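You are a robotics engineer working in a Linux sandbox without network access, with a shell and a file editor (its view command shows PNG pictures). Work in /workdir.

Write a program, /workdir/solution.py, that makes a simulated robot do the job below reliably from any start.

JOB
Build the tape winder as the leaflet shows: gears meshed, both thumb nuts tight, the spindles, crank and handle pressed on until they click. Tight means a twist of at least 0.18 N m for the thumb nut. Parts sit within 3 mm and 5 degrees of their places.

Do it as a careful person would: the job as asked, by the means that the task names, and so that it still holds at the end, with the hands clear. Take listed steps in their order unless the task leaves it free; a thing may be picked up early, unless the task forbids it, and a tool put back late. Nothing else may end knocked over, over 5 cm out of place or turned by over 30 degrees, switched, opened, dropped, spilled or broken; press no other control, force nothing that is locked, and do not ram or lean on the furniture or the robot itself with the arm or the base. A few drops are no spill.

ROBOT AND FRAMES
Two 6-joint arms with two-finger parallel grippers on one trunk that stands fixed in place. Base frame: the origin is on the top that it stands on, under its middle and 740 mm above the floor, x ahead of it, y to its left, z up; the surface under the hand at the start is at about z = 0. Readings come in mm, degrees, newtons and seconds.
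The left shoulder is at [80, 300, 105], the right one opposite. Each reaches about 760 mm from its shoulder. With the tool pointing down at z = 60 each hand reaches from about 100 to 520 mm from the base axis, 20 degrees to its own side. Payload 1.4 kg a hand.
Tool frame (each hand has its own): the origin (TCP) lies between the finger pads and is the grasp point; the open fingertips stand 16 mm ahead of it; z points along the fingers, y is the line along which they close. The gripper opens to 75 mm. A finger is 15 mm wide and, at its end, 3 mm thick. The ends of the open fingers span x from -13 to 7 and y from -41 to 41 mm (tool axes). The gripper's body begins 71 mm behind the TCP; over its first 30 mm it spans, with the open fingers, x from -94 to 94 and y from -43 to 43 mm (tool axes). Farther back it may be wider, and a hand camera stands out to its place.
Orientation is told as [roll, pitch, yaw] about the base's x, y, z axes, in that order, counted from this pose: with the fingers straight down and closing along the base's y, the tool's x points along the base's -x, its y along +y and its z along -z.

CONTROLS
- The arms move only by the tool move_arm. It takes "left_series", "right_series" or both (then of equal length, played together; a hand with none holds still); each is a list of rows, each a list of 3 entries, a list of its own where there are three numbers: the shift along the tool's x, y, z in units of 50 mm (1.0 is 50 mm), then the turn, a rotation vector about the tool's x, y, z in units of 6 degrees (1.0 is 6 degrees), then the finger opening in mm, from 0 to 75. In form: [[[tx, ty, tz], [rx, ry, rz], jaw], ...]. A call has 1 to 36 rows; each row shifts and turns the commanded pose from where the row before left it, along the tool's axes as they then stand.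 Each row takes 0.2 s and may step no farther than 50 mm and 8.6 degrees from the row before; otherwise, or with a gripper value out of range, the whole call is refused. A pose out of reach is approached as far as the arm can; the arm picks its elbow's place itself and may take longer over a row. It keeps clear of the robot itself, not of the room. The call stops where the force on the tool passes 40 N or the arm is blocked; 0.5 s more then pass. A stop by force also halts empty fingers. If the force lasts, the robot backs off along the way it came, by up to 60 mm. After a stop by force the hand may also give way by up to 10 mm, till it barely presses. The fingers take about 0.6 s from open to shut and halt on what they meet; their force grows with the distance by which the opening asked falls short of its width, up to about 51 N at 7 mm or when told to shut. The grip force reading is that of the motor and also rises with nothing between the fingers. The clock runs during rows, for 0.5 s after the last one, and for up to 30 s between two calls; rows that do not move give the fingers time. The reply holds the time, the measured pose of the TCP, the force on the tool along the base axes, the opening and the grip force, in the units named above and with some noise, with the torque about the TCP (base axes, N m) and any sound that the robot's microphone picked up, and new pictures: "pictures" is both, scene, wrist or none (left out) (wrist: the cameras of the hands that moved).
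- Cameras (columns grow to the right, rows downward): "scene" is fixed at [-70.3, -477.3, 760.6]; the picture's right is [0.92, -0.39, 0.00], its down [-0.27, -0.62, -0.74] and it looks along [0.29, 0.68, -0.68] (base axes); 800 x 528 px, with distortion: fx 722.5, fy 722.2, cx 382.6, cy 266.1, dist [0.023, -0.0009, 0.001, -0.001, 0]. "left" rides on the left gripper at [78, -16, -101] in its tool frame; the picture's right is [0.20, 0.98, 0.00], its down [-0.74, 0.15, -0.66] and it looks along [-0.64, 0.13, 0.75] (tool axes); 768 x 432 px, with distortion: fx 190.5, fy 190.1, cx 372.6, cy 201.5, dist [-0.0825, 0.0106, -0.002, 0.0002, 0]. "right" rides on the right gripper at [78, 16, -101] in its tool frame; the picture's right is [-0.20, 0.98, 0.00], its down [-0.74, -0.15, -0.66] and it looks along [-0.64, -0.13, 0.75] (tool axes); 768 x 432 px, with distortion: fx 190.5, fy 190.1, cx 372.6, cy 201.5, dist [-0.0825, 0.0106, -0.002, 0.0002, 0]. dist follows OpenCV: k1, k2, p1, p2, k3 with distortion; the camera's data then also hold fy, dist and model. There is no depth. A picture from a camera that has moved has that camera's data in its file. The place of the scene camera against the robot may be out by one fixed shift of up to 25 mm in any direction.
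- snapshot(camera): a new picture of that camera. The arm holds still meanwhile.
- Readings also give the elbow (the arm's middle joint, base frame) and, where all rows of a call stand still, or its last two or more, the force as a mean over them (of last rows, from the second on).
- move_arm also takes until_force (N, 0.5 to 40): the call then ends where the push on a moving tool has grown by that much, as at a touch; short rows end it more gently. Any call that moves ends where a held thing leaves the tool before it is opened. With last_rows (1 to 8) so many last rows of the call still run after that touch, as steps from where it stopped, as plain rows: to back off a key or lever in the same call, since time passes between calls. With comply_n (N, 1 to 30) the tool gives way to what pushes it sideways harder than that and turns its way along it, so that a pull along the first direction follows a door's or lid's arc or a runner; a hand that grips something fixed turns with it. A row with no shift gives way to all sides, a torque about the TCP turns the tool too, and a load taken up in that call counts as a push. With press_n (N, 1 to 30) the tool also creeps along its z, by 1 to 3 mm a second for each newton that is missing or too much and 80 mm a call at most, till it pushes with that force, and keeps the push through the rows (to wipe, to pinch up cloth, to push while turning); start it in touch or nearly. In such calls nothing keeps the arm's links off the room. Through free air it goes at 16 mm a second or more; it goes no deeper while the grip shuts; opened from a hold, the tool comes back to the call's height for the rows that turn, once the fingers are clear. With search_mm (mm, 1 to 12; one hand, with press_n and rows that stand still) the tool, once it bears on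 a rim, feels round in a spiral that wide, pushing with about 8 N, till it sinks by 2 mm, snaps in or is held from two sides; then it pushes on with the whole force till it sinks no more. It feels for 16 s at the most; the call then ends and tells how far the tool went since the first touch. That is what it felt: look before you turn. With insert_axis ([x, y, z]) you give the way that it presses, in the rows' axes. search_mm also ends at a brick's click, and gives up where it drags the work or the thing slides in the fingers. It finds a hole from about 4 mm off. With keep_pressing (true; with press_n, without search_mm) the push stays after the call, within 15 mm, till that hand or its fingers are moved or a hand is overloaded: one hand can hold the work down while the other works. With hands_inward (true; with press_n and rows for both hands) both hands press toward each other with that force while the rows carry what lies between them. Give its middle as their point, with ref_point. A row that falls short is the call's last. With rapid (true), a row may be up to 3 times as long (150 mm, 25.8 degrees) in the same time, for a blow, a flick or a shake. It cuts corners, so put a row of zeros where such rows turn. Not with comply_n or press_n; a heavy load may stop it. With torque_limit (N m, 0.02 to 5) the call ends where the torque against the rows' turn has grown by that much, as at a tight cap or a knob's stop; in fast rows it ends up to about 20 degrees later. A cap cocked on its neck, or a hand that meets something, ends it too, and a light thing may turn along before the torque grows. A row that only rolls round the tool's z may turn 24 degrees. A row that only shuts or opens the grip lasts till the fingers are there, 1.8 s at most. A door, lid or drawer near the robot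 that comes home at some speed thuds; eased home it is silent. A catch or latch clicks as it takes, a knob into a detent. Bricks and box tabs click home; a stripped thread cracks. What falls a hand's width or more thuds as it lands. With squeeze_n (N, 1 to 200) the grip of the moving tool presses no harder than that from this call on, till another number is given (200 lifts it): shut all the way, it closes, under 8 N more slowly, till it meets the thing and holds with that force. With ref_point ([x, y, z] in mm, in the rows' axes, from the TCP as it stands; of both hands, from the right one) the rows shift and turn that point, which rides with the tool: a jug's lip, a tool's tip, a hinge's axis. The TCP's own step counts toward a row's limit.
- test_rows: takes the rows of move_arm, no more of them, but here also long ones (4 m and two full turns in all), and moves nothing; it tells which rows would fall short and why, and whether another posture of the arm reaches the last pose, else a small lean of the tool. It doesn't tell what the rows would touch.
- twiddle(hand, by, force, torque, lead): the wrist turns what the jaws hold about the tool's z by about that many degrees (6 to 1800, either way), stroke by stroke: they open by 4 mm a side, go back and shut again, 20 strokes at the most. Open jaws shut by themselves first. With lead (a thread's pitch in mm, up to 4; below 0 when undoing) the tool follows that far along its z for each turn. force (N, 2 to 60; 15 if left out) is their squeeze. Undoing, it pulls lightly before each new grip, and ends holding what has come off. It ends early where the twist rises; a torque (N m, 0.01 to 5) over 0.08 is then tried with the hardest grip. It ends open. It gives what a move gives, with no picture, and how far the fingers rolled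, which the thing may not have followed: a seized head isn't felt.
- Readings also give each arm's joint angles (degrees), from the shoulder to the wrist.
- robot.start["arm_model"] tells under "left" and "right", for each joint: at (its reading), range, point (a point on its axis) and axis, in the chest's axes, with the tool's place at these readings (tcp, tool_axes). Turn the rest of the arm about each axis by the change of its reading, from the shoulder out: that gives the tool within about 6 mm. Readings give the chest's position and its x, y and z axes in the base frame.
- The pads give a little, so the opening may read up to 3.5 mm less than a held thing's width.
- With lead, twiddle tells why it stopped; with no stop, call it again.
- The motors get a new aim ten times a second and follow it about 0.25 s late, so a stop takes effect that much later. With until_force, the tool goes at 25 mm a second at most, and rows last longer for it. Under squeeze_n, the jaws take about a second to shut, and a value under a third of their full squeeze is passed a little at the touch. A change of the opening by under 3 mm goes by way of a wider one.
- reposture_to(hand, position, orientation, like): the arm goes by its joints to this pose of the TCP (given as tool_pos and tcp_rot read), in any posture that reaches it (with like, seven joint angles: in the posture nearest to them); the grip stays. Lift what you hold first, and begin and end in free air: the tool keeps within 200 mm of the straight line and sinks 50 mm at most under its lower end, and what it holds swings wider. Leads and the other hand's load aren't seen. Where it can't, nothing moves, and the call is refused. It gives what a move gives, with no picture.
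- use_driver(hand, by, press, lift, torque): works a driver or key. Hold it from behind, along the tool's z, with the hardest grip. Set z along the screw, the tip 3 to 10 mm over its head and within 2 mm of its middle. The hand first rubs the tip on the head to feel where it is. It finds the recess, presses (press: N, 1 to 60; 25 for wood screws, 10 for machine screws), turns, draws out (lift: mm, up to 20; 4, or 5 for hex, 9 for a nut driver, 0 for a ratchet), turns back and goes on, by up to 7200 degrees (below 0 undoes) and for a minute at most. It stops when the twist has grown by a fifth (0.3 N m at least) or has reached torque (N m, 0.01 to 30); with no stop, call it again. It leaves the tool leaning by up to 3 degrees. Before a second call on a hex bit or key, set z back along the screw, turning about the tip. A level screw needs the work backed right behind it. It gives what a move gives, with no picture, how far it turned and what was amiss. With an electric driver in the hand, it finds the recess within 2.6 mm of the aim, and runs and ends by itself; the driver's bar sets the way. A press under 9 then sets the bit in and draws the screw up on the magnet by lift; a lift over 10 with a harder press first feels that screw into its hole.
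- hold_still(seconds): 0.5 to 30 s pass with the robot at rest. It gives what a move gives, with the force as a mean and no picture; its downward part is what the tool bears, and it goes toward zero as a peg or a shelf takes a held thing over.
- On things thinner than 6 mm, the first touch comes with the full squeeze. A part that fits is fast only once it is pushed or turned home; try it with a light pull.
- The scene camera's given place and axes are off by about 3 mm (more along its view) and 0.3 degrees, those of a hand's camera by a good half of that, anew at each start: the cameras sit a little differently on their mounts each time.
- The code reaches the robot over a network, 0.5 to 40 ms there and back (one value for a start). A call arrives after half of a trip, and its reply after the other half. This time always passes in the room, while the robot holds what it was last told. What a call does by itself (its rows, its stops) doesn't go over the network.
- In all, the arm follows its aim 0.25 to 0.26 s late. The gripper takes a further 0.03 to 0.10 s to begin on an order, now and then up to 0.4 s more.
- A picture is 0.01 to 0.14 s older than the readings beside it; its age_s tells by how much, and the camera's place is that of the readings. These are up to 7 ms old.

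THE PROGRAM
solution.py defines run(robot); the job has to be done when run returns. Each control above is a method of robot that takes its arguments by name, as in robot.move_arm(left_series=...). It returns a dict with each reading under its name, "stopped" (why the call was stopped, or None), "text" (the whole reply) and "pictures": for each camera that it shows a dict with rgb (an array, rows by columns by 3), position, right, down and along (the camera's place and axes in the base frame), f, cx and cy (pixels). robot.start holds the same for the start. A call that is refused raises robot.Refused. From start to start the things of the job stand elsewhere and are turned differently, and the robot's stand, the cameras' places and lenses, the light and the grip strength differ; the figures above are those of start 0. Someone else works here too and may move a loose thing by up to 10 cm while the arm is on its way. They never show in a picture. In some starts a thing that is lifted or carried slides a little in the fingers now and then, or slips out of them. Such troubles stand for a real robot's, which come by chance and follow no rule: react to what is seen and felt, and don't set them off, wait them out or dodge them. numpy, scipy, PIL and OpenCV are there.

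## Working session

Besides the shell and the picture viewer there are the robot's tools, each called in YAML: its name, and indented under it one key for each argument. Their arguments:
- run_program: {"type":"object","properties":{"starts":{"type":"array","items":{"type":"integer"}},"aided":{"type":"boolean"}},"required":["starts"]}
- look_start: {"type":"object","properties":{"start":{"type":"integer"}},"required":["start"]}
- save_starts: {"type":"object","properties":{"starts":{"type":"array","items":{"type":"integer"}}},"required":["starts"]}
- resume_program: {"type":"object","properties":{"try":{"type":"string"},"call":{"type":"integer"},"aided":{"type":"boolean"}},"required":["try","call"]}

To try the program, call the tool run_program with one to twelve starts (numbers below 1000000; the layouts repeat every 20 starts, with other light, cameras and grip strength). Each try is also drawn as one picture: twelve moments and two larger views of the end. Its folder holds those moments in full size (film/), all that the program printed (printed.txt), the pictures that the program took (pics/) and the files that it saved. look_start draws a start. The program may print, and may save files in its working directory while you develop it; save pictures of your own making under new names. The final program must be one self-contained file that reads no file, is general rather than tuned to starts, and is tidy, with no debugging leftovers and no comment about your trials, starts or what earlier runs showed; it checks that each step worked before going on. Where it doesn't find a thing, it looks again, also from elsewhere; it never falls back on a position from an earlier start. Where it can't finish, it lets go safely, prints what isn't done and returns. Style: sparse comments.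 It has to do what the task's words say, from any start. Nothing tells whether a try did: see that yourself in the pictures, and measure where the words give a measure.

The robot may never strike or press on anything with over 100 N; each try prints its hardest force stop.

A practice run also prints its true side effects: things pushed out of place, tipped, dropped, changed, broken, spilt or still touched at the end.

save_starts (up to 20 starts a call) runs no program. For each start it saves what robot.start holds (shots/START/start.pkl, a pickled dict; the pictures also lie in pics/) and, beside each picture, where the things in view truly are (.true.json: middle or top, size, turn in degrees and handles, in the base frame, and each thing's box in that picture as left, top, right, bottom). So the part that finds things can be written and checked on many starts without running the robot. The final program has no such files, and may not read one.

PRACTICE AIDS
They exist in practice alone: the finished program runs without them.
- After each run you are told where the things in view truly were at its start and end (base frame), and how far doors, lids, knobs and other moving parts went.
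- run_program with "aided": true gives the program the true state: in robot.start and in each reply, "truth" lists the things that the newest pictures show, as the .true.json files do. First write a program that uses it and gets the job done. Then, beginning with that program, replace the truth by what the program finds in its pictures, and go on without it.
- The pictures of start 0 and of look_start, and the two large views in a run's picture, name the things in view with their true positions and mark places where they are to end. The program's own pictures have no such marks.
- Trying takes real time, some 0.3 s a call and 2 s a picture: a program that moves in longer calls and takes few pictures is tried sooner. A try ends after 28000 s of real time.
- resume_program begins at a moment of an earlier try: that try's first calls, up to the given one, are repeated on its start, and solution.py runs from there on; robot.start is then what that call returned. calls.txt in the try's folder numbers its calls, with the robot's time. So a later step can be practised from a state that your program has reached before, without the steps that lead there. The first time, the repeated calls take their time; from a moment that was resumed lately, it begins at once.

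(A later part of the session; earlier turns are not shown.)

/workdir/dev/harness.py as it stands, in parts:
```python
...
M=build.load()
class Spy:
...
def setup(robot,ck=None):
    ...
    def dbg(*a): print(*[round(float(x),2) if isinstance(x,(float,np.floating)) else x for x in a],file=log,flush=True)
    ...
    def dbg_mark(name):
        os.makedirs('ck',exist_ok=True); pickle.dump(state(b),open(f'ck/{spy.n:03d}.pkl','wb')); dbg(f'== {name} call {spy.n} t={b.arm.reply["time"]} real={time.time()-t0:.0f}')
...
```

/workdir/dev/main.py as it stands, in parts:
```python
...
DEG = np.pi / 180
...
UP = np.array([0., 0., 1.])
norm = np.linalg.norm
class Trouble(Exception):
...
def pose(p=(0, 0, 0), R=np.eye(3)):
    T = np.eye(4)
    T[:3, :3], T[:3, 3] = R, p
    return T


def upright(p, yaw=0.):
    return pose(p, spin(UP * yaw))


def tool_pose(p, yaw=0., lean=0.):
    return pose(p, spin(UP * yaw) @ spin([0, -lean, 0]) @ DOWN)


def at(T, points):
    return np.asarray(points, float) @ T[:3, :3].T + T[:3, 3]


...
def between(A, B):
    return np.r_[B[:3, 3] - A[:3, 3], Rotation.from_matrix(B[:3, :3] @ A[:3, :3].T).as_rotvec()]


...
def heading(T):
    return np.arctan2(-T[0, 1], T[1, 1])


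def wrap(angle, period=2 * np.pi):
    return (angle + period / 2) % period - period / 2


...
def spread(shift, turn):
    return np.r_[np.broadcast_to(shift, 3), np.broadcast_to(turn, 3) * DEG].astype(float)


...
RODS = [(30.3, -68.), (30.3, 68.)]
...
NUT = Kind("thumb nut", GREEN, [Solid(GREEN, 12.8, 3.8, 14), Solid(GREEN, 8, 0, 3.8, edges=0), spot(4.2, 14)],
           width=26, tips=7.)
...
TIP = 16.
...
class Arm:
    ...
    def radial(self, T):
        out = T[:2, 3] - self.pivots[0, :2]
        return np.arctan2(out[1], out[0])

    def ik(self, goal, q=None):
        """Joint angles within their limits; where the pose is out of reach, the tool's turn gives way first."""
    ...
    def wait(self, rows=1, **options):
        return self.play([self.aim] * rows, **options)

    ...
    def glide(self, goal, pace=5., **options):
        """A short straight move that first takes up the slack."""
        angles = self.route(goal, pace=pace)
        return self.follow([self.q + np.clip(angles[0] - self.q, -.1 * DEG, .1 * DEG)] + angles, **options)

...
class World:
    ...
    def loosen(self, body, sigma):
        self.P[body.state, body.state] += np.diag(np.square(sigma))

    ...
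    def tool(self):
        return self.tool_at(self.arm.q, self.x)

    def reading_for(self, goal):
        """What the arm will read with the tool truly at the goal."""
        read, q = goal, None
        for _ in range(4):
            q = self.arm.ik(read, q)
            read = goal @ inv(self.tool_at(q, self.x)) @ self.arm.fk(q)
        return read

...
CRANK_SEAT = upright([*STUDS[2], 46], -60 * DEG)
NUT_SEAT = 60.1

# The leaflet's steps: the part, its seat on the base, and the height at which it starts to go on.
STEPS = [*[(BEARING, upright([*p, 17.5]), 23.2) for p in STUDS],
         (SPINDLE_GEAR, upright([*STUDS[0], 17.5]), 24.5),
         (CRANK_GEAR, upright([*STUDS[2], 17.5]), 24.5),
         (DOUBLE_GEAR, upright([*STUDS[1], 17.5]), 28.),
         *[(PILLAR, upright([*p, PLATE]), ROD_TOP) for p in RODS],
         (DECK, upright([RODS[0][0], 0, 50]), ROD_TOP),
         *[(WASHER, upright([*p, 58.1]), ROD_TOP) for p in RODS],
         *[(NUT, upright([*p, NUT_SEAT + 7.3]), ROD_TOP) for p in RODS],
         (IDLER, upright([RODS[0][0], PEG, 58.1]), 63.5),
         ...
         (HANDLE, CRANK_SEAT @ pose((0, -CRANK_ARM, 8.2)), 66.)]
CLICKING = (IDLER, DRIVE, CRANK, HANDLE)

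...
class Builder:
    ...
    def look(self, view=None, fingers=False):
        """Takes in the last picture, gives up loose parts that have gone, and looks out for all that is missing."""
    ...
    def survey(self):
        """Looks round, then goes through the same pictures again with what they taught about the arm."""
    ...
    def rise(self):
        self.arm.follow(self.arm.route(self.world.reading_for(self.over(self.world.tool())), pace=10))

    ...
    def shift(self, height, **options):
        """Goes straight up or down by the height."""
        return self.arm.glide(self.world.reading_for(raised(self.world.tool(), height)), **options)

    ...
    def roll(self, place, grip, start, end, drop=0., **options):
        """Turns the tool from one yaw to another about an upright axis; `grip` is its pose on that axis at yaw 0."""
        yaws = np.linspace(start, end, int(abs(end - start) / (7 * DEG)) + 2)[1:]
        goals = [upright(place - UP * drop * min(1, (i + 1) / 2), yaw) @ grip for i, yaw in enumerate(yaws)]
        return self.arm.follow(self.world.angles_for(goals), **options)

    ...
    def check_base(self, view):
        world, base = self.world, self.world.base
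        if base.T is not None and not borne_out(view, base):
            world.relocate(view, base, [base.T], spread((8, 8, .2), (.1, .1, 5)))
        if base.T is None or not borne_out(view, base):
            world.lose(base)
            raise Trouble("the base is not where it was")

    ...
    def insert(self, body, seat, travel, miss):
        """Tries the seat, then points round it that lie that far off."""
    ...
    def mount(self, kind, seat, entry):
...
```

```bash
cd /workdir; cat dev/exp_mesh_nut.py dev/harness.py dev/build.py dev/log.sh dev/replay.py dev/off.py dev/ovs.py; ls; ls runs 2>/dev/null | head -30
```

```text
import sys; sys.path.insert(0,'/workdir/dev')
from harness import *
from main import *
def run(robot):
    b=setup(robot); dbg=M.dbg; w=b.world; a=b.arm; rng=np.random.default_rng(1)
    b.survey(); M.dbg_mark('survey')
    for i in range(5): b.mount(*STEPS[i])
    kind,seat0,entry=STEPS[5]; o=next(x for x in w.bodies if x.kind is kind)
    b.pick(o,seat0); seat0=b.choose_yaw(o,seat0)
    def to(T,**k): return a.glide(w.reading_for(w.base.T@T@inv(o.T)),**k)
    for k in range(12):
        seat=seat0@upright((0,0,0),rng.uniform(-25,25)*DEG)
        if k%2==0:
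            side=nudged(seat,np.r_[-10,17.3,0,0,0,0])
            b.present(o,side,entry)
            to(raised(side,7),pace=2.5,touching=True,still=2); dbg(' B down',b.off(o,seat),a.reply['left_force'])
            to(raised(seat,6),pace=2.,touching=True,still=2); dbg(' B slid',b.off(o,seat),a.reply['left_force'])
        else:
            b.present(o,seat,entry)
            yaw=heading(w.place_of(o))
            to(raised(seat,7.5),pace=2.5,touching=True,still=2)
            for turn in (8,8,8,8,-8,-8,-8,-8,-8,-8,-8):
                e=b.off(o,seat); dbg(' A',e,a.reply['left_force'])
                if e[2]<5.5 or norm(e[:2])>3: break
                b.roll(at(w.base.T@seat,[0,0,min(e[2],9.5)-3.5]),inv(o.T),yaw,yaw+turn*DEG,touching=True,still=2); yaw+=turn*DEG
        b.press(5,b.off(o,seat)[2],2.5); dbg(' RESULT','BA'[k%2],b.off(o,seat))
        if k>=9 and b.off(o,seat)[2]<2: break
        b.shift(15-b.off(o,seat)[2])
    b.release(o,seat); b.mounted.append(o); M.dbg_mark('teal')
    for i in range(6,11): b.mount(*STEPS[i])
    for j in (0,1):
        o=b.mount(*STEPS[11+j]); seat=upright([*RODS[j],60.1])
        def st(tag): r=a.reply; dbg(tag,'F',r['left_force'],'T',r['left_torque'],'w',a.width,'q6',a.q[5]/DEG,'lag6',(a.ik(a.aim)-a.q)[5]/DEG,'tool-rod',(inv(w.base.T)@w.tool())[:3,3]-seat[:3,3])
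        rad=a.radial(w.base.T@seat); grip=tool_pose((0,0,NUT.tips+TIP))
        z=7.3
        place=lambda: at(w.base.T@seat,[0,0,z])
        def pic():
            w.loosen(o,spread((.1,.1,1),(.3,.3,0))); w.loosen(w.base,spread((1,1,0),(0,0,1))); v=b.look(); dbg('   nut',b.off(o,seat)[:3],v.agreement.get(o),'base',w.base.T[:2,3],heading(w.base.T)/DEG)
        hi,lo=rad+100*DEG,rad-100*DEG
        yaw=lambda: rad+wrap(heading(w.tool())-rad)
        b.roll(place()+UP*20,grip,yaw(),hi,jaw=40); b.shift(-20)
        for k in range(14):
            b.roll(place(),grip,yaw(),hi,jaw=40,picture=True,still=2); pic()
            g=upright(place(),hi)@grip; e=between(w.tool(),g)[:3]
            if norm(e)>2: a.glide(w.reading_for(g),pace=2)
            a.wait(2,jaw=0,squeeze_n=20)
            if a.width<15: return
            r=b.roll(place(),grip,hi,lo,1.5,touching=True,torque_limit=.12); st(f'turn{k}')
            z=max(0,z-1.25*(hi-yaw())/(2*np.pi))
            a.wait(2,jaw=40)
            if r['stopped']: break
        M.dbg_mark('down')
        b.roll(place(),grip,yaw(),rad+40*DEG,jaw=40,picture=True,still=2); pic()
        a.glide(w.reading_for(upright(place(),rad+40*DEG)@grip),pace=2)
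        a.wait(2,jaw=0,squeeze_n=200); st('shut')
        y=yaw()
        for k in range(24):
            d=3*DEG
            r=b.roll(place(),grip,y,y-d,(1.5,9)[j],touching=True,still=2,picture=k%2==1); y-=d; st(f' step{k}')
            if k%2==1: pic()
            if 'heard' in r or abs(r['left_torque'][2])>.7: break
        a.aim=a.read
        a.wait(2,jaw=40,picture=True); st('open'); pic()
        b.shift(40,picture=True); pic()
    for i in range(13,17): b.mount(*STEPS[i])
    b.rise()
import sys,os,pickle,time,json,traceback,cv2,numpy as np
sys.path.insert(0,'/workdir/dev')
import build; from show import overlay
M=build.load()
class Spy:
    def __init__(s,robot,n0=0):
        s._r=robot; s.start=robot.start; s.Refused=robot.Refused; s.n=n0; s.f=open('calls.pkl','ab'); s.loud=False
    def __getattr__(s,name):
        f=getattr(s._r,name)
        def call(**kw):
            r=f(**kw); s.n+=1
            pickle.dump((s.n,name,kw,{k:v for k,v in r.items() if k!='pictures'},{c:{k:(v if k!='rgb' else cv2.imencode('.png',v)[1]) for k,v in p.items()} for c,p in r.get('pictures',{}).items()}),s.f); s.f.flush()
            extra=[l for l in r['text'].split('\n') if not l.startswith(('time','left_','right_','chest','left joints','right joints','stops so'))]
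            if r['stopped'] or extra or s.loud: M.dbg(f'   [{s.n} t={r["time"]}]',name,{k:v for k,v in kw.items() if 'series' not in k and k not in('pictures','insert_axis')},r['stopped'],'|'.join(extra)[:300],r['left_force'])
            return r
        return call
def setup(robot,ck=None):
    log=open('log.txt','a'); S={'n':0}
    def dbg(*a): print(*[round(float(x),2) if isinstance(x,(float,np.floating)) else x for x in a],file=log,flush=True)
    def dbg_view(b,v):
        os.makedirs('ov',exist_ok=True); cv2.imwrite(f'ov/{spy.n:03d}.jpg',overlay(M,b.world,v),[1,92])
        pl=b.world.arrange(v); pickle.dump((spy.n,v.T,v.q,v.width,{o.index:T for o,T in pl.items()},{o.index:s for o,s in v.supports.items()},{o.index:s for o,s in v.agreement.items()}),open('views.pkl','ab'))
        low=' '.join(f'{o.kind.name[:5]}{o.index}:{s:.1f}/{v.agreement.get(o,0):.1f}' for o,s in v.supports.items() if s is not None and (s<.5 or v.agreement.get(o,1)<.3))
        dbg(f'   pic{spy.n} nu',b.world.x[18:21],low)
    M.dbg,M.dbg_view=dbg,dbg_view; M.dbg_rows=lambda a:None
    if ck:
        st=pickle.load(open(ck,'rb')); spy=Spy(robot,st['n']); now=robot.start; spy.start=st['start']; b=M.Builder(spy); restore(b,st); b.arm.take(now)
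    else:
        spy=Spy(robot); pickle.dump(robot.start,open('start.pkl','wb')); b=M.Builder(spy)
    def dbg_mark(name):
        os.makedirs('ck',exist_ok=True); pickle.dump(state(b),open(f'ck/{spy.n:03d}.pkl','wb')); dbg(f'== {name} call {spy.n} t={b.arm.reply["time"]} real={time.time()-t0:.0f}')
    t0=time.time(); M.dbg_mark=dbg_mark
    return b
def enc(v): return ('B',v.index) if isinstance(v,M.Body) else ('L',[enc(x) for x in v]) if isinstance(v,list) else ('D',[(enc(k),enc(x)) for k,x in v.items()]) if isinstance(v,dict) else ('V',v)
def dec(e,B): return B[e[1]] if e[0]=='B' else [dec(x,B) for x in e[1]] if e[0]=='L' else {dec(k,B):dec(x,B) for k,x in e[1]} if e[0]=='D' else (M.TOOL if isinstance(e[1],str) and e[1]=='tool' else e[1])
def state(b):
    w=b.world; f=lambda o,skip:{k:enc(v) for k,v in o.__dict__.items() if k not in skip}
    st={k:v for k,v in b.robot.start.items()}; st['pictures']={'left':{k:v for k,v in st['pictures']['left'].items() if k!='rgb'}}
    return dict(n=b.robot.n,start=st,b=f(b,('robot','arm','world')),w=f(w,('arm','bodies')),a=f(b.arm,('robot','reply')),B=[f(o,('kind',)) for o in w.bodies+[w.fingers]])
def restore(b,st):
    B=b.world.bodies+[b.world.fingers]
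    for o,d in [(b,st['b']),(b.world,st['w']),(b.arm,st['a'])]+list(zip(B,st['B'])):
        for k,e in d.items(): setattr(o,k,dec(e,B))
def calls(run):
    f=open(f'/workdir/runs/{run}/calls.pkl','rb'); out={}
    while True:
        try: n,name,kw,r,p=pickle.load(f)
        except EOFError: return out
        r['pictures']={c:{k:(v if k!='rgb' else cv2.imdecode(v,1)) for k,v in q.items()} for c,q in p.items()}; out[n]=(name,kw,r)
import glob,sys,re
def source(debug=True):
    s=''.join(open(f).read() for f in sorted(glob.glob('/workdir/src/*.py')))
    if not debug: s=''.join(l for l in s.splitlines(True) if '#DBG' not in l)
    return s
def load():
    import types,numpy as np
    open('/workdir/dev/main.py','w').write(source())
    m=types.ModuleType('main'); m.__file__='/workdir/dev/main.py'; sys.modules['main']=m
    np.set_printoptions(precision=2,suppress=True,linewidth=200)
    m.dbg=lambda *a: print(*[round(float(x),2) if isinstance(x,(float,np.floating)) else x for x in a])
    exec(compile(source(),'/workdir/dev/main.py','exec'),m.__dict__); return m
if __name__=='__main__': open('/workdir/solution.py','w').write(source(False))
cat /workdir/runs/$1*/log.txt | sed 's/np.float32//g; s/np.float64//g; s/array//g; s/  */ /g; s/\[ /[/g; s/ \]/]/g; s/stopped in row \([0-9]*\) (left hand): /row\1 /g; s/; the commanded pose[^|[]*//g' | grep -v 'changed by as much as was asked' | grep -v '^ pic[0-9]* nu \[[^]]*\] $' | grep -v "^ home False\|^yaw [0-5]\." | cut -c1-${2:-200}
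"""Feeds a recorded run to the present code, keeping in step at pictures and presses."""
import sys; sys.path.insert(0,'/workdir/dev')
from off import *
from main import *
class End(BaseException): pass
class Tape:
    Refused=RuntimeError
    def __init__(s,run,n=0): s.C=calls(run); s.start=pickle.load(open(f'/workdir/runs/{run}/start.pkl','rb')); s.n=n; s.last=s.start
    def move_arm(s,**kw):
        typ=lambda k:'pic' if k.get('pictures')=='wrist' else 'press' if 'until_force' in k else ''
        n=s.n+1
        if typ(kw)=='pic':
            while n in s.C and typ(s.C[n][1])!='pic': n+=1
        elif typ(kw)=='press':
            while n in s.C and typ(s.C[n][1])=='': n+=1
        if n not in s.C: raise End
        if typ(s.C[n][1])==typ(kw): s.n=n; s.last=s.C[n][2]
        return s.last
def builder(run,ck=None):
    t=Tape(run,ck or 0); b=Builder(t); M.dbg_mark=lambda x:print('==',x,t.n)
    if ck: restore(b,pickle.load(open(f'/workdir/runs/{run}/ck/{ck:03d}.pkl','rb'))); b.arm.take(t.C[ck][2])
    return b
if __name__=='__main__':
    b=builder(sys.argv[1]); steps=eval(sys.argv[2]) if len(sys.argv)>2 else range(17)
    try:
        b.survey()
        for i in steps: b.mount(*STEPS[i])
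    except End: pass
    w=b.world; print('cal',w.x[:6]/DEG,w.x[6],w.x[7:12]/DEG,'base',w.base.T[:3,3],heading(w.base.T)/DEG)
import sys; sys.path.insert(0,'/workdir/dev')
from harness import *
import harness
from mont import mont
class Fake:
    def __init__(s,start): s.start=start; s.Refused=Exception
def at_ck(run,ck,n=None,C={}):
    if run not in C: C[run]=calls(run)
    st=pickle.load(open(f'/workdir/runs/{run}/ck/{ck:03d}.pkl','rb'))
    b=M.Builder(Fake(st['start'])); restore(b,st)
    v=None
    if n: b.arm.take(C[run][n][2]); v=b.world.view(); v.placed=b.world.arrange(v)
    return b,v
M.dbg_view=lambda *a:None
def views(run,only=None):
    """(n, view with camera, placed, supports, agreement) for every logged look"""
    C=calls(run); f=open(f'/workdir/runs/{run}/views.pkl','rb'); B=[M.Body(k,i) for i,k in enumerate(M.KIT+[None])]
    while True:
        try: n,T,q,width,pl,su,ag=pickle.load(f)
        except EOFError: return
        if only and n not in only: continue
        r=C[n][2]; p=r['pictures']['left']
        turn=M.Rotation.from_euler('xyz',r['left_tcp_rot'],degrees=True).as_matrix()
        mount=M.inv(M.pose(r['left_tool_pos'],turn@M.DOWN))@M.World.given_camera(r)
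        v=M.View(p,q,width,mount); v.T=T; v.n=n; v.run=run
        yield v,{B[i]:X for i,X in pl.items()},{B[i]:x for i,x in su.items()},{B[i]:x for i,x in ag.items()}
import sys; sys.path.insert(0,'/workdir/dev')
from off import *
from main import *
def crop(v,pl,box=(290,100,470,260),z=3.5,use=FINE,only=None):
    x0,y0,x1,y1=box; g=(v.rgb[y0:y1,x0:x1,::-1]/255.)**.7*255
    im=cv2.resize(np.ascontiguousarray(g.astype('u1')),None,fx=z,fy=z,interpolation=cv2.INTER_CUBIC)
    for o in pl:
        if only and o.kind not in only: continue
        e=v.edges(o,pl,use,1.2)
        if e is None: continue
        u=v.project(at(pl[o],e[0])); ok=(np.abs(((e[1]-u)*e[2]).sum(1))<.7)&(e[3]>.2)
        for p,k in zip((u-[x0,y0]+.5)*z-.5,ok): cv2.circle(im,tuple(p.round().astype(int)),1,(255,255,0) if k else (255,0,255),-1)
    cv2.putText(im,f'{v.run[-3:]}:{v.n}',(4,16),0,.55,(0,255,255),1); return im
if __name__=='__main__':
    import argparse; P=argparse.ArgumentParser(); P.add_argument('what',nargs='+'); P.add_argument('-b',default='290,100,470,260'); P.add_argument('-z',type=float,default=2.5); P.add_argument('-c',type=int,default=3); A=P.parse_args(); ims=[]
    for wh in A.what:
        run,ns=wh.split(':'); ns=[int(n) for n in ns.split(',')]
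        for v,pl,su,ag in views(run,ns): ims.append(crop(v,pl,tuple(map(int,A.b.split(','))),A.z))
    mont(ims,'/tmp/m.png',A.c)
dev
pics
runs
shots
solution.py
src
start0
002_start0
003_start0
004_start0
004_start4
005_start0
006_start0
007_start0
007_start4
008_start0
009_start20
009_start24
010_start41
010_start42
011_start0
012_start42
013_start42
```

```bash
cd /workdir; ls pics start0 start0/pics shots | head -60; ls runs/010_start42 runs/009_start20; cat runs/010_start42/printed.txt | tail -20; grep -h "==" runs/009_start2*/log.txt
```

```text
pics:

shots:
0
1
10
11
12
13
14
15
16
17
18
19
2
3
4
5
6
7
8
9

start0:
pics

start0/pics:
000_left.json
000_left.png
000_right.json
000_right.png
000_scene.json
000_scene.png
runs/009_start20:
calls.pkl
calls.txt
ck
col.npy
film
film.png
log.txt
ov
pics
printed.txt
solution.py
start.pkl
views.pkl

runs/010_start42:
calls.pkl
calls.txt
ck
film
film.png
log.txt
ov
pics
printed.txt
solution.py
start.pkl
views.pkl
spindle gear: it does not go on
spindle gear: it does not go on
pillar: it does not go on
pillar: it does not go on
pillar: it does not go on
pillar: it does not go on
pillar: it does not go on
pillar: it does not go on
pillar: it does not go on
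Traceback (most recent call last):
  File "solution.py", line 30, in run
    for i in range(6,11): b.mount(*STEPS[i])
                          ~~~~~~~^^^^^^^^^^^
  File "/workdir/dev/main.py", line 1236, in mount
    raise Trouble(f"the {kind.name} is not in place")
main.Trouble: the pillar is not in place
== survey call 6 t=22.5 real=33
== placed pillar call 19 t=56.7 real=74
== placed pillar call 33 t=94.7 real=119
== placed deck call 47 t=129.5 real=160
== placed washer call 61 t=163.9 real=206
== placed thumb nut call 71 t=187.3 real=235
== down call 121 t=390.0 real=557
== survey call 6 t=22.8 real=33
== placed bearing call 17 t=49.9 real=70
== placed bearing call 28 t=75.7 real=104
== placed bearing call 42 t=112.2 real=151
== placed spindle gear call 55 t=144.9 real=192
== placed crank gear call 64 t=171.5 real=223
== placed double gear call 84 t=212.5 real=296
== placed drive spindle call 103 t=258.5 real=354
== placed crank call 113 t=287.3 real=390
== placed handle call 124 t=323.6 real=439
```

View /workdir/start0/pics/000_scene.png

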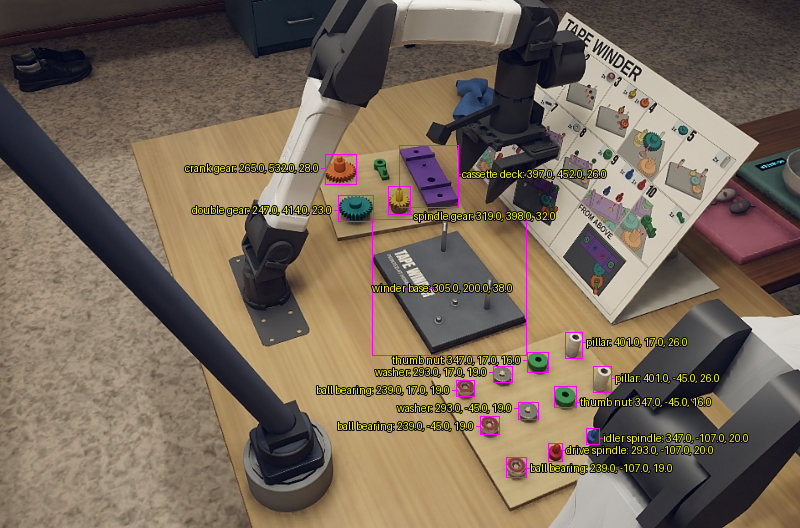

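```bash
cd /workdir; python3 - <<'E'
s=open('src/f_job.py').read()
s=s.replace("NUT_SEAT = 60.1\n","NUT_SEAT, THREAD, PITCH = 60.1, 7.3, 1.25\n").replace("NUT_SEAT + 7.3","NUT_SEAT + THREAD")
s+='''
    # The nuts

    def take_nut(self, nut, turn, squeeze):
        """Swings the open hand round the nut to that turn from the arm's direction, looks, and grips."""
        world, arm = self.world, self.arm
        self.swing(nut, turn, jaw=40, picture=True, still=2)
        world.loosen(nut, spread((.1, .1, .3), (.3, .3, 0)))
        world.loosen(world.base, spread((1, 1, 0), (0, 0, 1)))
        view = self.look()
        self.check_base(view)
        goal = upright(self.nut_place(nut), heading(world.tool())) @ NUT_GRIP
        dbg("  nut", nut.T[:3, 3], view.agreement.get(nut), between(world.tool(), goal)[:3], "base", world.base.T[:2, 3], heading(world.base.T) / DEG)  #DBG
        if norm(between(world.tool(), goal)[:3]) > 2:
            arm.glide(world.reading_for(goal), pace=2)
        arm.wait(2, jaw=0, squeeze_n=squeeze)
        if abs(arm.width + 1 - NUT.width) > 4:
            raise Trouble("the fingers missed it")

    def nut_place(self, nut):
        rod = min(RODS, key=lambda p: norm(nut.T[:2, 3] - p))
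        return at(self.world.base.T, [*rod, NUT_SEAT + max(0, self.to_go)])

    def swing(self, nut, turn, lift=0., **options):
        """Turns the hand about the nut's rod. Returns how far it went."""
        place = self.nut_place(nut)
        out = self.arm.radial(pose(place))
        start = wrap(heading(self.world.tool()) - out)
        self.roll(place + UP * lift, NUT_GRIP, out + start, out + turn * DEG, **options)
        return start - wrap(heading(self.world.tool()) - out)

    def run_down(self, nut):
        """Turns the nut on, stroke by stroke, till it stops."""
        arm = self.arm
        self.to_go = THREAD
        self.swing(nut, STROKE, 22, jaw=40)
        self.shift(-22)
        for _ in range(18):
            self.take_nut(nut, STROKE, 20)
            turned = self.swing(nut, -STROKE, drop=1.5, touching=True, torque_limit=.12)
            stopped = arm.reply["stopped"]
            self.to_go -= PITCH * turned / (2 * np.pi)
            nut.T[2, 3] -= PITCH * turned / (2 * np.pi)
            dbg("  stroke", turned / DEG, self.to_go, stopped, arm.reply["left_torque"], arm.reply["left_force"])  #DBG
            arm.wait(2, jaw=40)
            if stopped and self.to_go < 3:
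                return
        raise Trouble("the thumb nut does not come down")
'''
s=s.replace("CLICKING = (","NUT_GRIP, STROKE = tool_pose((0, 0, NUT.tips + TIP)), 100\nCLICKING = (")
open('src/f_job.py','w').write(s)
E
cat > solution.py <<'E'
import sys; sys.path.insert(0,'/workdir/dev')
from harness import *
from main import *
def run(robot):
    b=setup(robot); dbg=M.dbg; w=b.world; a=b.arm
    b.survey(); M.dbg_mark('survey'); j=0
    for step in STEPS:
        o=b.mount(*step)
        if o.kind is not NUT: continue
        def st(tag): r=a.reply; dbg(tag,'F',r['left_force'],'T',r['left_torque'],'w',a.width,'q6',a.q[5]/DEG,'lag6',(a.ik(a.aim)-a.q)[5]/DEG,'yaw',heading(w.tool())/DEG,'tool-rod',w.tool()[:3,3]-b.nut_place(o))
        def pic():
            w.loosen(w.base,spread((1,1,0),(0,0,1))); v=b.look(); dbg('   base',w.base.T[:2,3],heading(w.base.T)/DEG,v.agreement.get(w.base))
        b.run_down(o); M.dbg_mark('down'); b.to_go=0
        b.take_nut(o,40,200); st('shut'); y=heading(w.tool()); place=b.nut_place(o)
        for k in range(26):
            d=3*DEG
            r=b.roll(place,NUT_GRIP,y,y-d,(1.5,9)[j],touching=True,still=2,picture=k%2==1); y-=d; st(f' step{k}')
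            if k%2==1: pic()
            if 'heard' in r or abs(r['left_torque'][2])>.6: break
        a.aim=a.read
        a.wait(2,jaw=40,picture=True); st('open'); pic()
        b.shift(30,picture=True); pic(); j+=1; M.dbg_mark('tight')
    b.rise()
E
python3 dev/build.py >/dev/null 2>&1; cp solution.py /tmp/built.py; python3 -c "import ast;ast.parse(open('/tmp/built.py').read())"
cat > solution.py <<'E'
import sys; sys.path.insert(0,'/workdir/dev')
from harness import *
from main import *
def run(robot):
    b=setup(robot); dbg=M.dbg; w=b.world; a=b.arm
    b.survey(); M.dbg_mark('survey'); j=0
    for step in STEPS:
        o=b.mount(*step)
        if o.kind is not NUT: continue
        def st(tag): r=a.reply; dbg(tag,'F',r['left_force'],'T',r['left_torque'],'w',a.width,'q6',a.q[5]/DEG,'lag6',(a.ik(a.aim)-a.q)[5]/DEG,'yaw',heading(w.tool())/DEG,'tool-rod',w.tool()[:3,3]-b.nut_place(o))
        def pic():
            w.loosen(w.base,spread((1,1,0),(0,0,1))); v=b.look(); dbg('   base',w.base.T[:2,3],heading(w.base.T)/DEG,v.agreement.get(w.base))
        b.run_down(o); M.dbg_mark('down'); b.to_go=0
        b.take_nut(o,40,200); st('shut'); y=heading(w.tool()); place=b.nut_place(o)
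        for k in range(26):
            d=3*DEG
            r=b.roll(place,NUT_GRIP,y,y-d,(1.5,9)[j],touching=True,still=2,picture=k%2==1); y-=d; st(f' step{k}')
            if k%2==1: pic()
            if 'heard' in r or abs(r['left_torque'][2])>.6: break
        a.aim=a.read
        a.wait(2,jaw=40,picture=True); st('open'); pic()
        b.shift(30,picture=True); pic(); j+=1; M.dbg_mark('tight')
    b.rise()
E
cp solution.py dev/exp_tight.py; python3 -c "
import sys; sys.path.insert(0,'dev'); import harness; print('ok')"
```

```text
ok
```

run_program:
  starts: [41,42]

```text
start 41: the simulator could not run this start; take another

start 42: the program crashed; ended at 781 s after 339 calls; force stops 0; side effects: winder deck is still touched; picture: runs/014_start42/film.png
truly, at the start (base frame, mm): winder base middle [305.0, 200.0, 38.0], turned -90.0 degrees; ball bearing middle [239.0, 17.0, 19.0], turned -90.0 degrees; ball bearing middle [239.0, -45.0, 19.0], turned -90.0 degrees; ball bearing middle [239.0, -107.0, 19.0], turned -90.0 degrees; crank gear middle [271.0, 506.0, 28.0], turned -89.0 degrees; double gear middle [273.0, 386.0, 23.0], turned -89.0 degrees; spindle gear middle [346.0, 383.0, 32.0], turned -89.0 degrees; cassette deck middle [415.0, 449.0, 26.0], turned -89.0 degrees; pillar middle [401.0, 17.0, 26.0], turned -90.0 degrees; washer middle [293.0, 17.0, 19.0], turned -90.0 degrees; pillar middle [401.0, -45.0, 26.0], turned -90.0 degrees; washer middle [293.0, -45.0, 19.0], turned -90.0 degrees; thumb nut middle [347.0, 17.0, 16.0], turned -90.0 degrees; thumb nut middle [347.0, -45.0, 16.0], turned -90.0 degrees; drive spindle middle [293.0, -107.0, 20.0], turned -90.0 degrees; idler spindle middle [347.0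, -107.0, 20.0], turned -90.0 degrees
truly, at the end (base frame, mm): winder base middle [305.0, 200.0, 38.0], turned -90.0 degrees; crank gear middle [261.0, 136.0, 37.0], turned -121.0 degrees; double gear middle [298.0, 159.0, 32.0], turned -155.0 degrees; spindle gear middle [335.0, 179.0, 41.0], turned -132.0 degrees; cassette deck middle [333.0, 201.0, 106.0], turned 90.0 degrees; pillar middle [335.0, 132.0, 33.0], turned -142.0 degrees; washer middle [293.0, 17.0, 19.0], turned -90.0 degrees; pillar middle [334.0, 268.0, 33.0], turned -49.0 degrees; washer middle [293.0, -45.0, 19.0], turned -90.0 degrees; thumb nut middle [347.0, 17.0, 16.0], turned -90.0 degrees; thumb nut middle [347.0, -45.0, 16.0], turned -90.0 degrees; drive spindle middle [293.0, -107.0, 20.0], turned -90.0 degrees; idler spindle middle [347.0, -107.0, 20.0], turned -90.0 degrees; crank arm middle [344.0, 493.0, 19.0], turned -89.0 degrees; crank handle middle [401.0, -107.0, 22.0], turned -90.0 degrees; leaflet middle [595.0, 169.0, 133.0], turned -88.0 degrees
crank gear: it does not go on
deck: it does not go on
deck: it does not go on
deck: it does not go on
deck: it does not go on
deck: it does not go on
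deck: it does not go on
deck: it does not go on
deck: it does not go on
deck: it does not go on
deck: it does not go on
Traceback (most recent call last):
  File "solution.py", line 8, in run
    o=b.mount(*step)
  File "/workdir/dev/main.py", line 1262, in mount
    raise Trouble(f"the {kind.name} is not in place")
main.Trouble: the deck is not in place
```

```bash
cd /workdir; ls runs | tail -3; ls runs/014_start41 2>/dev/null; sh dev/log.sh 014_start42 170 | grep -v "align\|at grip\|^ press\|^ pic" | head -150
```

```text
013_start42
014_start41
014_start42
calls.pkl
ck
log.txt
ov
pics
printed.txt
solution.py
start.pkl
views.pkl
found base 0.9 [313.77 181.96 0.] -1.03 [(0.54), (0.93)]
found washer 0.81 [301.73 -5.99 18.] -0.03 [(0.71)]
found washer 0.8 [302.11 -72.93 18.] -0.18 [(0.76)]
found pillar 0.79 [409.7 -68.73 9.] -0.62 [(0.77)]
found pillar 0.77 [412.89 -7.5 9.] -0.31 [(0.69)]
found deck 0.79 [427.89 427.2 18.] -176.21 [(0.54), (0.54)]
found spindle gear 0.83 [354.87 364.04 9.] 0.6 [(0.67)]
found handle 0.92 [414.24 -139.9 9.] -0.69 [(0.89)]
found crank gear 0.78 [282.04 484.08 9.] 8.07 [(0.84)]
found double gear 0.82 [282.75 366.19 9.] 5.83 [(0.61)]
found thumb nut 0.84 [354.08 -3.09 9.] -0.33 [(0.88)]
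found crank 0.8 [356.79 489.57 9.] 0.95 [(0.8), (0.39)]
found thumb nut 0.79 [353.43 -65.97 9.] -0.62 [(0.77)]
found drive spindle 0.9 [299.47 -132.48 9.] -0.69 [(0.7)]
found bearing 0.64 [244.87 -3.37 15.] -0.01 [(0.63)]
found bearing 0.58 [244.5 -70.97 15.] 0.41 [(0.6)]
found idler spindle 0.79 [356.71 -136.83 9.] -0.59 [(0.75)]
found bearing 0.67 [218.65 -108.7 15.] -0.0 [(0.38)]
cal [-0.57 0.01 1.57 4.17 -0.32 0.56] 2.99 [0.23 -0.99 0.44 0.48 0.72] [-0.03 -0.14 0.57] [-0.17 -0.17 -0.14] [-0.22 0.1 -0.13]
== survey call 6 t=28.8 real=49
grip bearing 1.88 -61.46 0.0 [61.45 23.63 97.34 59.03 90.01 0.]
 above [0.68 0.38 0.02] 1.0 0.67
 held 20.6 55.2 [2.01 0.09 16.67] was [1.54 -0.1 16.7]
 in hand 20.6 [1.98 0.11 16.82] [0.36 -0.31 61.57] 0.5 0.93
 over [0.01 -0.25 11.54 -0.21 0.62 0.1] [0. 0.]
 in [-1.02 -0.1 -0.22 -0.23 0.92 0.12]
 left at [-0.06 0.03 -0.17 0.02 0.08 0.12] 1.0 0.6
== placed bearing call 16 t=61.5 real=88
grip bearing 0.32 -65.82 0.0 [65.82 35.81 78.67 65.52 90.01 0.]
 above [0.38 0.06 0.01] 1.0 0.48
 held 20.5 54.5 [0.3 0.08 16.88] was [0.28 0.17 16.83]
 in hand 20.5 [0.33 0.04 17.36] [0. -0.32 66.2] 0.53 0.94
 over [0.65 -0.22 9.38 0.02 0.08 0.19] [0. 0.]
 in [-0.15 0.22 -0.74 -0.07 0.13 0.19]
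 left at [-0.02 0. -0.57 -0.03 -0.06 0.19] 1.0 0.6
== placed bearing call 27 t=93.3 real=130
grip bearing 1.97 -9.11 0.0 [64.29 44.96 63.22 71.82 90.01 55.18]
 above [0.64 -1.36 -0.05] 0.97 0.48
 held 20.5 54.5 [0.84 0.18 17.63] was [0.69 0.29 17.62]
 in hand 20.3 [0.59 0.19 17.33] [0.11 1.28 9.1] 0.44 0.93
 over [0.55 -0.29 7.65 -0.06 0.19 -0.] [0. 0.]
 in [-0.05 -0.25 0.38 0.16 0.24 -0.]
 left at [-0.04 -0.04 -0.5 -0.13 0.02 -0.] 1.0 0.57
== placed bearing call 40 t=128.4 real=173
grip spindle gear 0.05 17.97 0.0 [-17.98 11.98 109.06 58.96 90.01 -0.]
 above [0.21 -0.07 -0.01] 0.95 0.79
 held 10.7 55.5 [0.01 0.17 37.52] was [0.21 0.38 37.51]
 in hand 10.7 [-0.05 0.22 37.35] [0.32 0.67 -16.61] 0.88 0.94
 over [-0.17 -0.58 13.15 0.07 0.25 -0.35] [0. 0.]
 in [-0.24 0.12 0.86 0.02 0.15 -0.25]
 left at [-0. 0.14 -0.51 0.07 -0.04 -0.07] 0.89 0.86
== placed spindle gear call 53 t=161.7 real=216
grip crank gear 2.69 48.73 0.0 [-48.73 13.56 109.47 56.97 90.01 0.]
 above [0.74 0.25 0.01] 0.96 0.77
 held 18.5 54.9 [0.74 0.14 28.77] was [0.98 -0.46 28.82]
 in hand 18.5 [0.97 0.17 28.85] [0.43 0.86 -40.35] 0.89 0.94
 over [-0.93 0.01 10.53 -0.09 0.03 0.19] [0. 0.]
 in [-2.6 0.38 5.6 0.06 0.03 -0.01]
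 in [-3.66 1.04 5.8 0.26 0.38 -0.]
TROUBLE crank gear it does not go on
 in hand 18.3 [1.12 0.18 28.73] [0.38 0.9 -40.51] 0.85 0.98
 over [0.17 0.03 11.84 -0.06 0.23 0.2] [-0. 0.]
 in [-0.14 -0.35 0.46 -0.17 -0.04 0.08]
 left at [-0.04 0.11 0.57 -0.06 -0.07 0.14] 0.97 0.9
== placed crank gear call 75 t=221.4 real=288
grip double gear 1.34 25.08 0.0 [-25.09 -1.89 124.74 57.14 90.01 -0.]
 above [-0.12 -0.03 0.01] 0.94 0.92
 held 18.4 55.3 [0.07 0.12 37.58] was [-0.03 0.24 37.6]
 in hand 18.4 [0.17 0.19 37.57] [0.39 1.28 -15.91] 0.93 0.97
 over [-0.23 -0.54 16.32 0.23 -0.07 -0.03] [0. 0.]
 mesh [-0.3 0.83 8.3 -0.01 -0.11 0.17]
 mesh [0.23 0.58 5.11 -0.03 -0.17 7.85]
 in [0.68 0.37 -0.29 -0.33 -0.29 7.85]
 left at [0.06 0.2 -0.06 -0.4 0.2 7.66] 0.97 0.81
== placed double gear call 88 t=254.9 real=335
grip pillar 1.92 18.16 0.0 [36.9 41.78 66.62 71.6 90.01 55.07]
 above [0.5 -0.13 -0.02] 0.9 0.69
 held 14.7 55.6 [0.03 0.16 27.97] was [0.36 0.03 28.]
 in hand 14.6 [-0.03 0.12 28.09] [0.17 0.82 -18.44] 0.95 0.91
 over [0.7 -0.41 62.38 -0. -0.02 -0.17] [0. 0.]
 in [0.14 0.25 0.19 -0.06 -0.13 -0.17]
 left at [0.04 0.1 -0.93 0.07 0.05 -0.17] 1.0 0.96
== placed pillar call 100 t=291.8 real=385
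grip pillar 8.18 -47.47 12.0 [47.47 44.61 60.63 62.76 90. 0.]
 above [0. -0.07 0.01] 0.83 0.67
 held 14.6 55.3 [1.82 0.18 32.03] was [2.3 0.15 31.99]
 in hand 14.6 [1.59 0.18 32.02] [4.88 -11.37 46.68] 0.64 0.86
 over [0.19 0.38 61.7 -0.21 -0.18 0.07] [0. 0.]
 in [-0.31 0.23 0.21 -0.13 0.25 0.08]
 left at [0.07 0.16 0.97 0.06 -0.03 0.08] 1.0 0.89
== placed pillar call 112 t=328.3 real=433
grip deck 4.04 -268.43 0.0 [-30.84 26.45 93. 60.55 90.01 60.73]
 above [0.29 -0.14 -0.04] 0.71 0.75
 held 53.2 54.7 [1.56 0.18 14.16] was [1.37 0.2 14.12]
 in hand 53.2 [1.59 0.2 14.39] [0.22 0.41 89.73] 0.49 1.0
 over [-0.83 0.35 27.21 0.21 0.12 -0.09] [0. 0.]
 in [0.19 0.3 13.13 -0.21 -0.37 -0.06]
 in [0.44 -0.34 13.29 -0.2 -0.47 -0.16]
 in [0.2 -0.53 13.09 -0.29 -0.67 -0.15]
TROUBLE deck it does not go on
 in hand 53.2 [1.6 0.21 14.39] [0.24 0.45 89.71] 0.53 1.0
 over [0.92 -0.47 28.67 -0.1 0.1 -0.04] [-0. 0.]
 in [0.8 -0.61 13.37 0.01 0.19 -0.05]
 in [0.12 -0.08 13.25 -0.2 -0.01 -0.03]
 in [0.22 -0.63 13.46 0.02 -0.12 -0.15]
 over [-1.95 -0.73 29.41 -0.14 -0.14 0.17] [-1.6 -0.05]
 in [-2.43 0.29 24.49 -0.14 -0.24 0.27]
 in [-4.28 1.28 24.65 0.16 0.15 0.24]
 over [0.38 -1.83 28.38 0.14 -0.02 -0.16] [0.05 -1.6]
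 in [-0.16 -0.73 13.46 0.24 -0.03 -0.07]
 in [0.13 0.3 13.39 0.54 0.06 0.01]
 in [-0.35 0.12 13.37 0.64 0.46 0.]
 over [1.95 0.79 30.01 0.41 0.09 0.12] [1.6 0.05]
 in [1.35 0.46 13.47 0.21 0.29 0.14]
 in [1.07 0.29 13.47 0.21 0.29 0.04]
 in [0.23 0.45 13.69 0.1 0.39 0.05]
 over [0.58 1.61 27.25 -0.12 0.01 0.07] [-0.05 1.6]
 in [-0.11 0.24 21.44 -0.11 0.01 -0.24]
 in [0.7 0.54 13.38 -0.12 0.31 -0.03]
 in [0.53 0.96 13.1 -0.23 0.41 0.08]
TROUBLE deck it does not go on
 in hand 53.2 [1.41 0.27 14.81] [0.11 0.78 89.68] 0.49 1.0
 over [-0.22 0.42 27.18 -0.34 -0.14 0.14] [-0. 0.]
 in [0.35 -0.43 12.76 -0.43 -0.45 0.05]
 in [0.31 -1.11 12.93 -0.43 -0.24 -0.05]
 in [-0.09 -1.07 12.99 -0.34 -0.14 -0.16]
 over [-1.17 -2.14 28.34 -0.15 0.11 0.43] [-0.94 -2.64]
 in [-1.42 -1.87 24.22 -0.15 0.01 0.43]
 in [-1.33 -2.29 24.08 -0.26 0.01 0.34]
 over [1.6 -0.8 28.79 -0.25 0.17 0.04] [2.64 -0.94]
 in [1.02 -0.33 12.9 -0.05 0.46 0.02]
 in [0.34 -0.46 12.97 0.05 0.56 -0.09]
 in [0.22 -0.3 13.11 0.27 0.75 -0.]
 over [0.15 2.57 25.85 0.02 0.28 0.11] [0.94 2.64]
 in [-0.27 1.79 24.3 0.03 0.18 -0.09]
 in [-0.03 2.07 24.05 -0.18 0.18 0.03]
 over [-3.06 0.78 29.29 -0.13 -0.05 -0.08] [-2.64 0.94]
 in [-2.97 1.03 23.76 -0.23 -0.35 -0.07]
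 in [-5.16 1.73 23.99 0.08 0.24 -0.09]
TROUBLE deck it does not go on
 in hand 53.2 [1.31 0.33 14.91] [-0.11 1.02 89.66] 0.51 1.0
 over [-0.59 -0.35 27.06 -0.01 0.25 -0.3] [0. 0.]
 in [0.19 -1.12 12.75 -0.4 -0.35 -0.27]
 in [-0.04 -0.84 12.69 -0.41 -0.25 -0.27]
 in [0.26 -1.04 12.68 -0.4 -0.25 -0.27]
TROUBLE deck it does not go on
 in hand 53.2 [1.23 0.4 15.11] [-0.22 1.16 89.65] 0.54 1.0
 over [-0.47 0.45 27.45 -0.19 -0.1 0.03] [-0. 0.]
 in [-3.34 1.4 24.39 0.11 0.49 -0.09]
 in [-3.7 2.02 23.76 0.3 0.79 -0.1]
```

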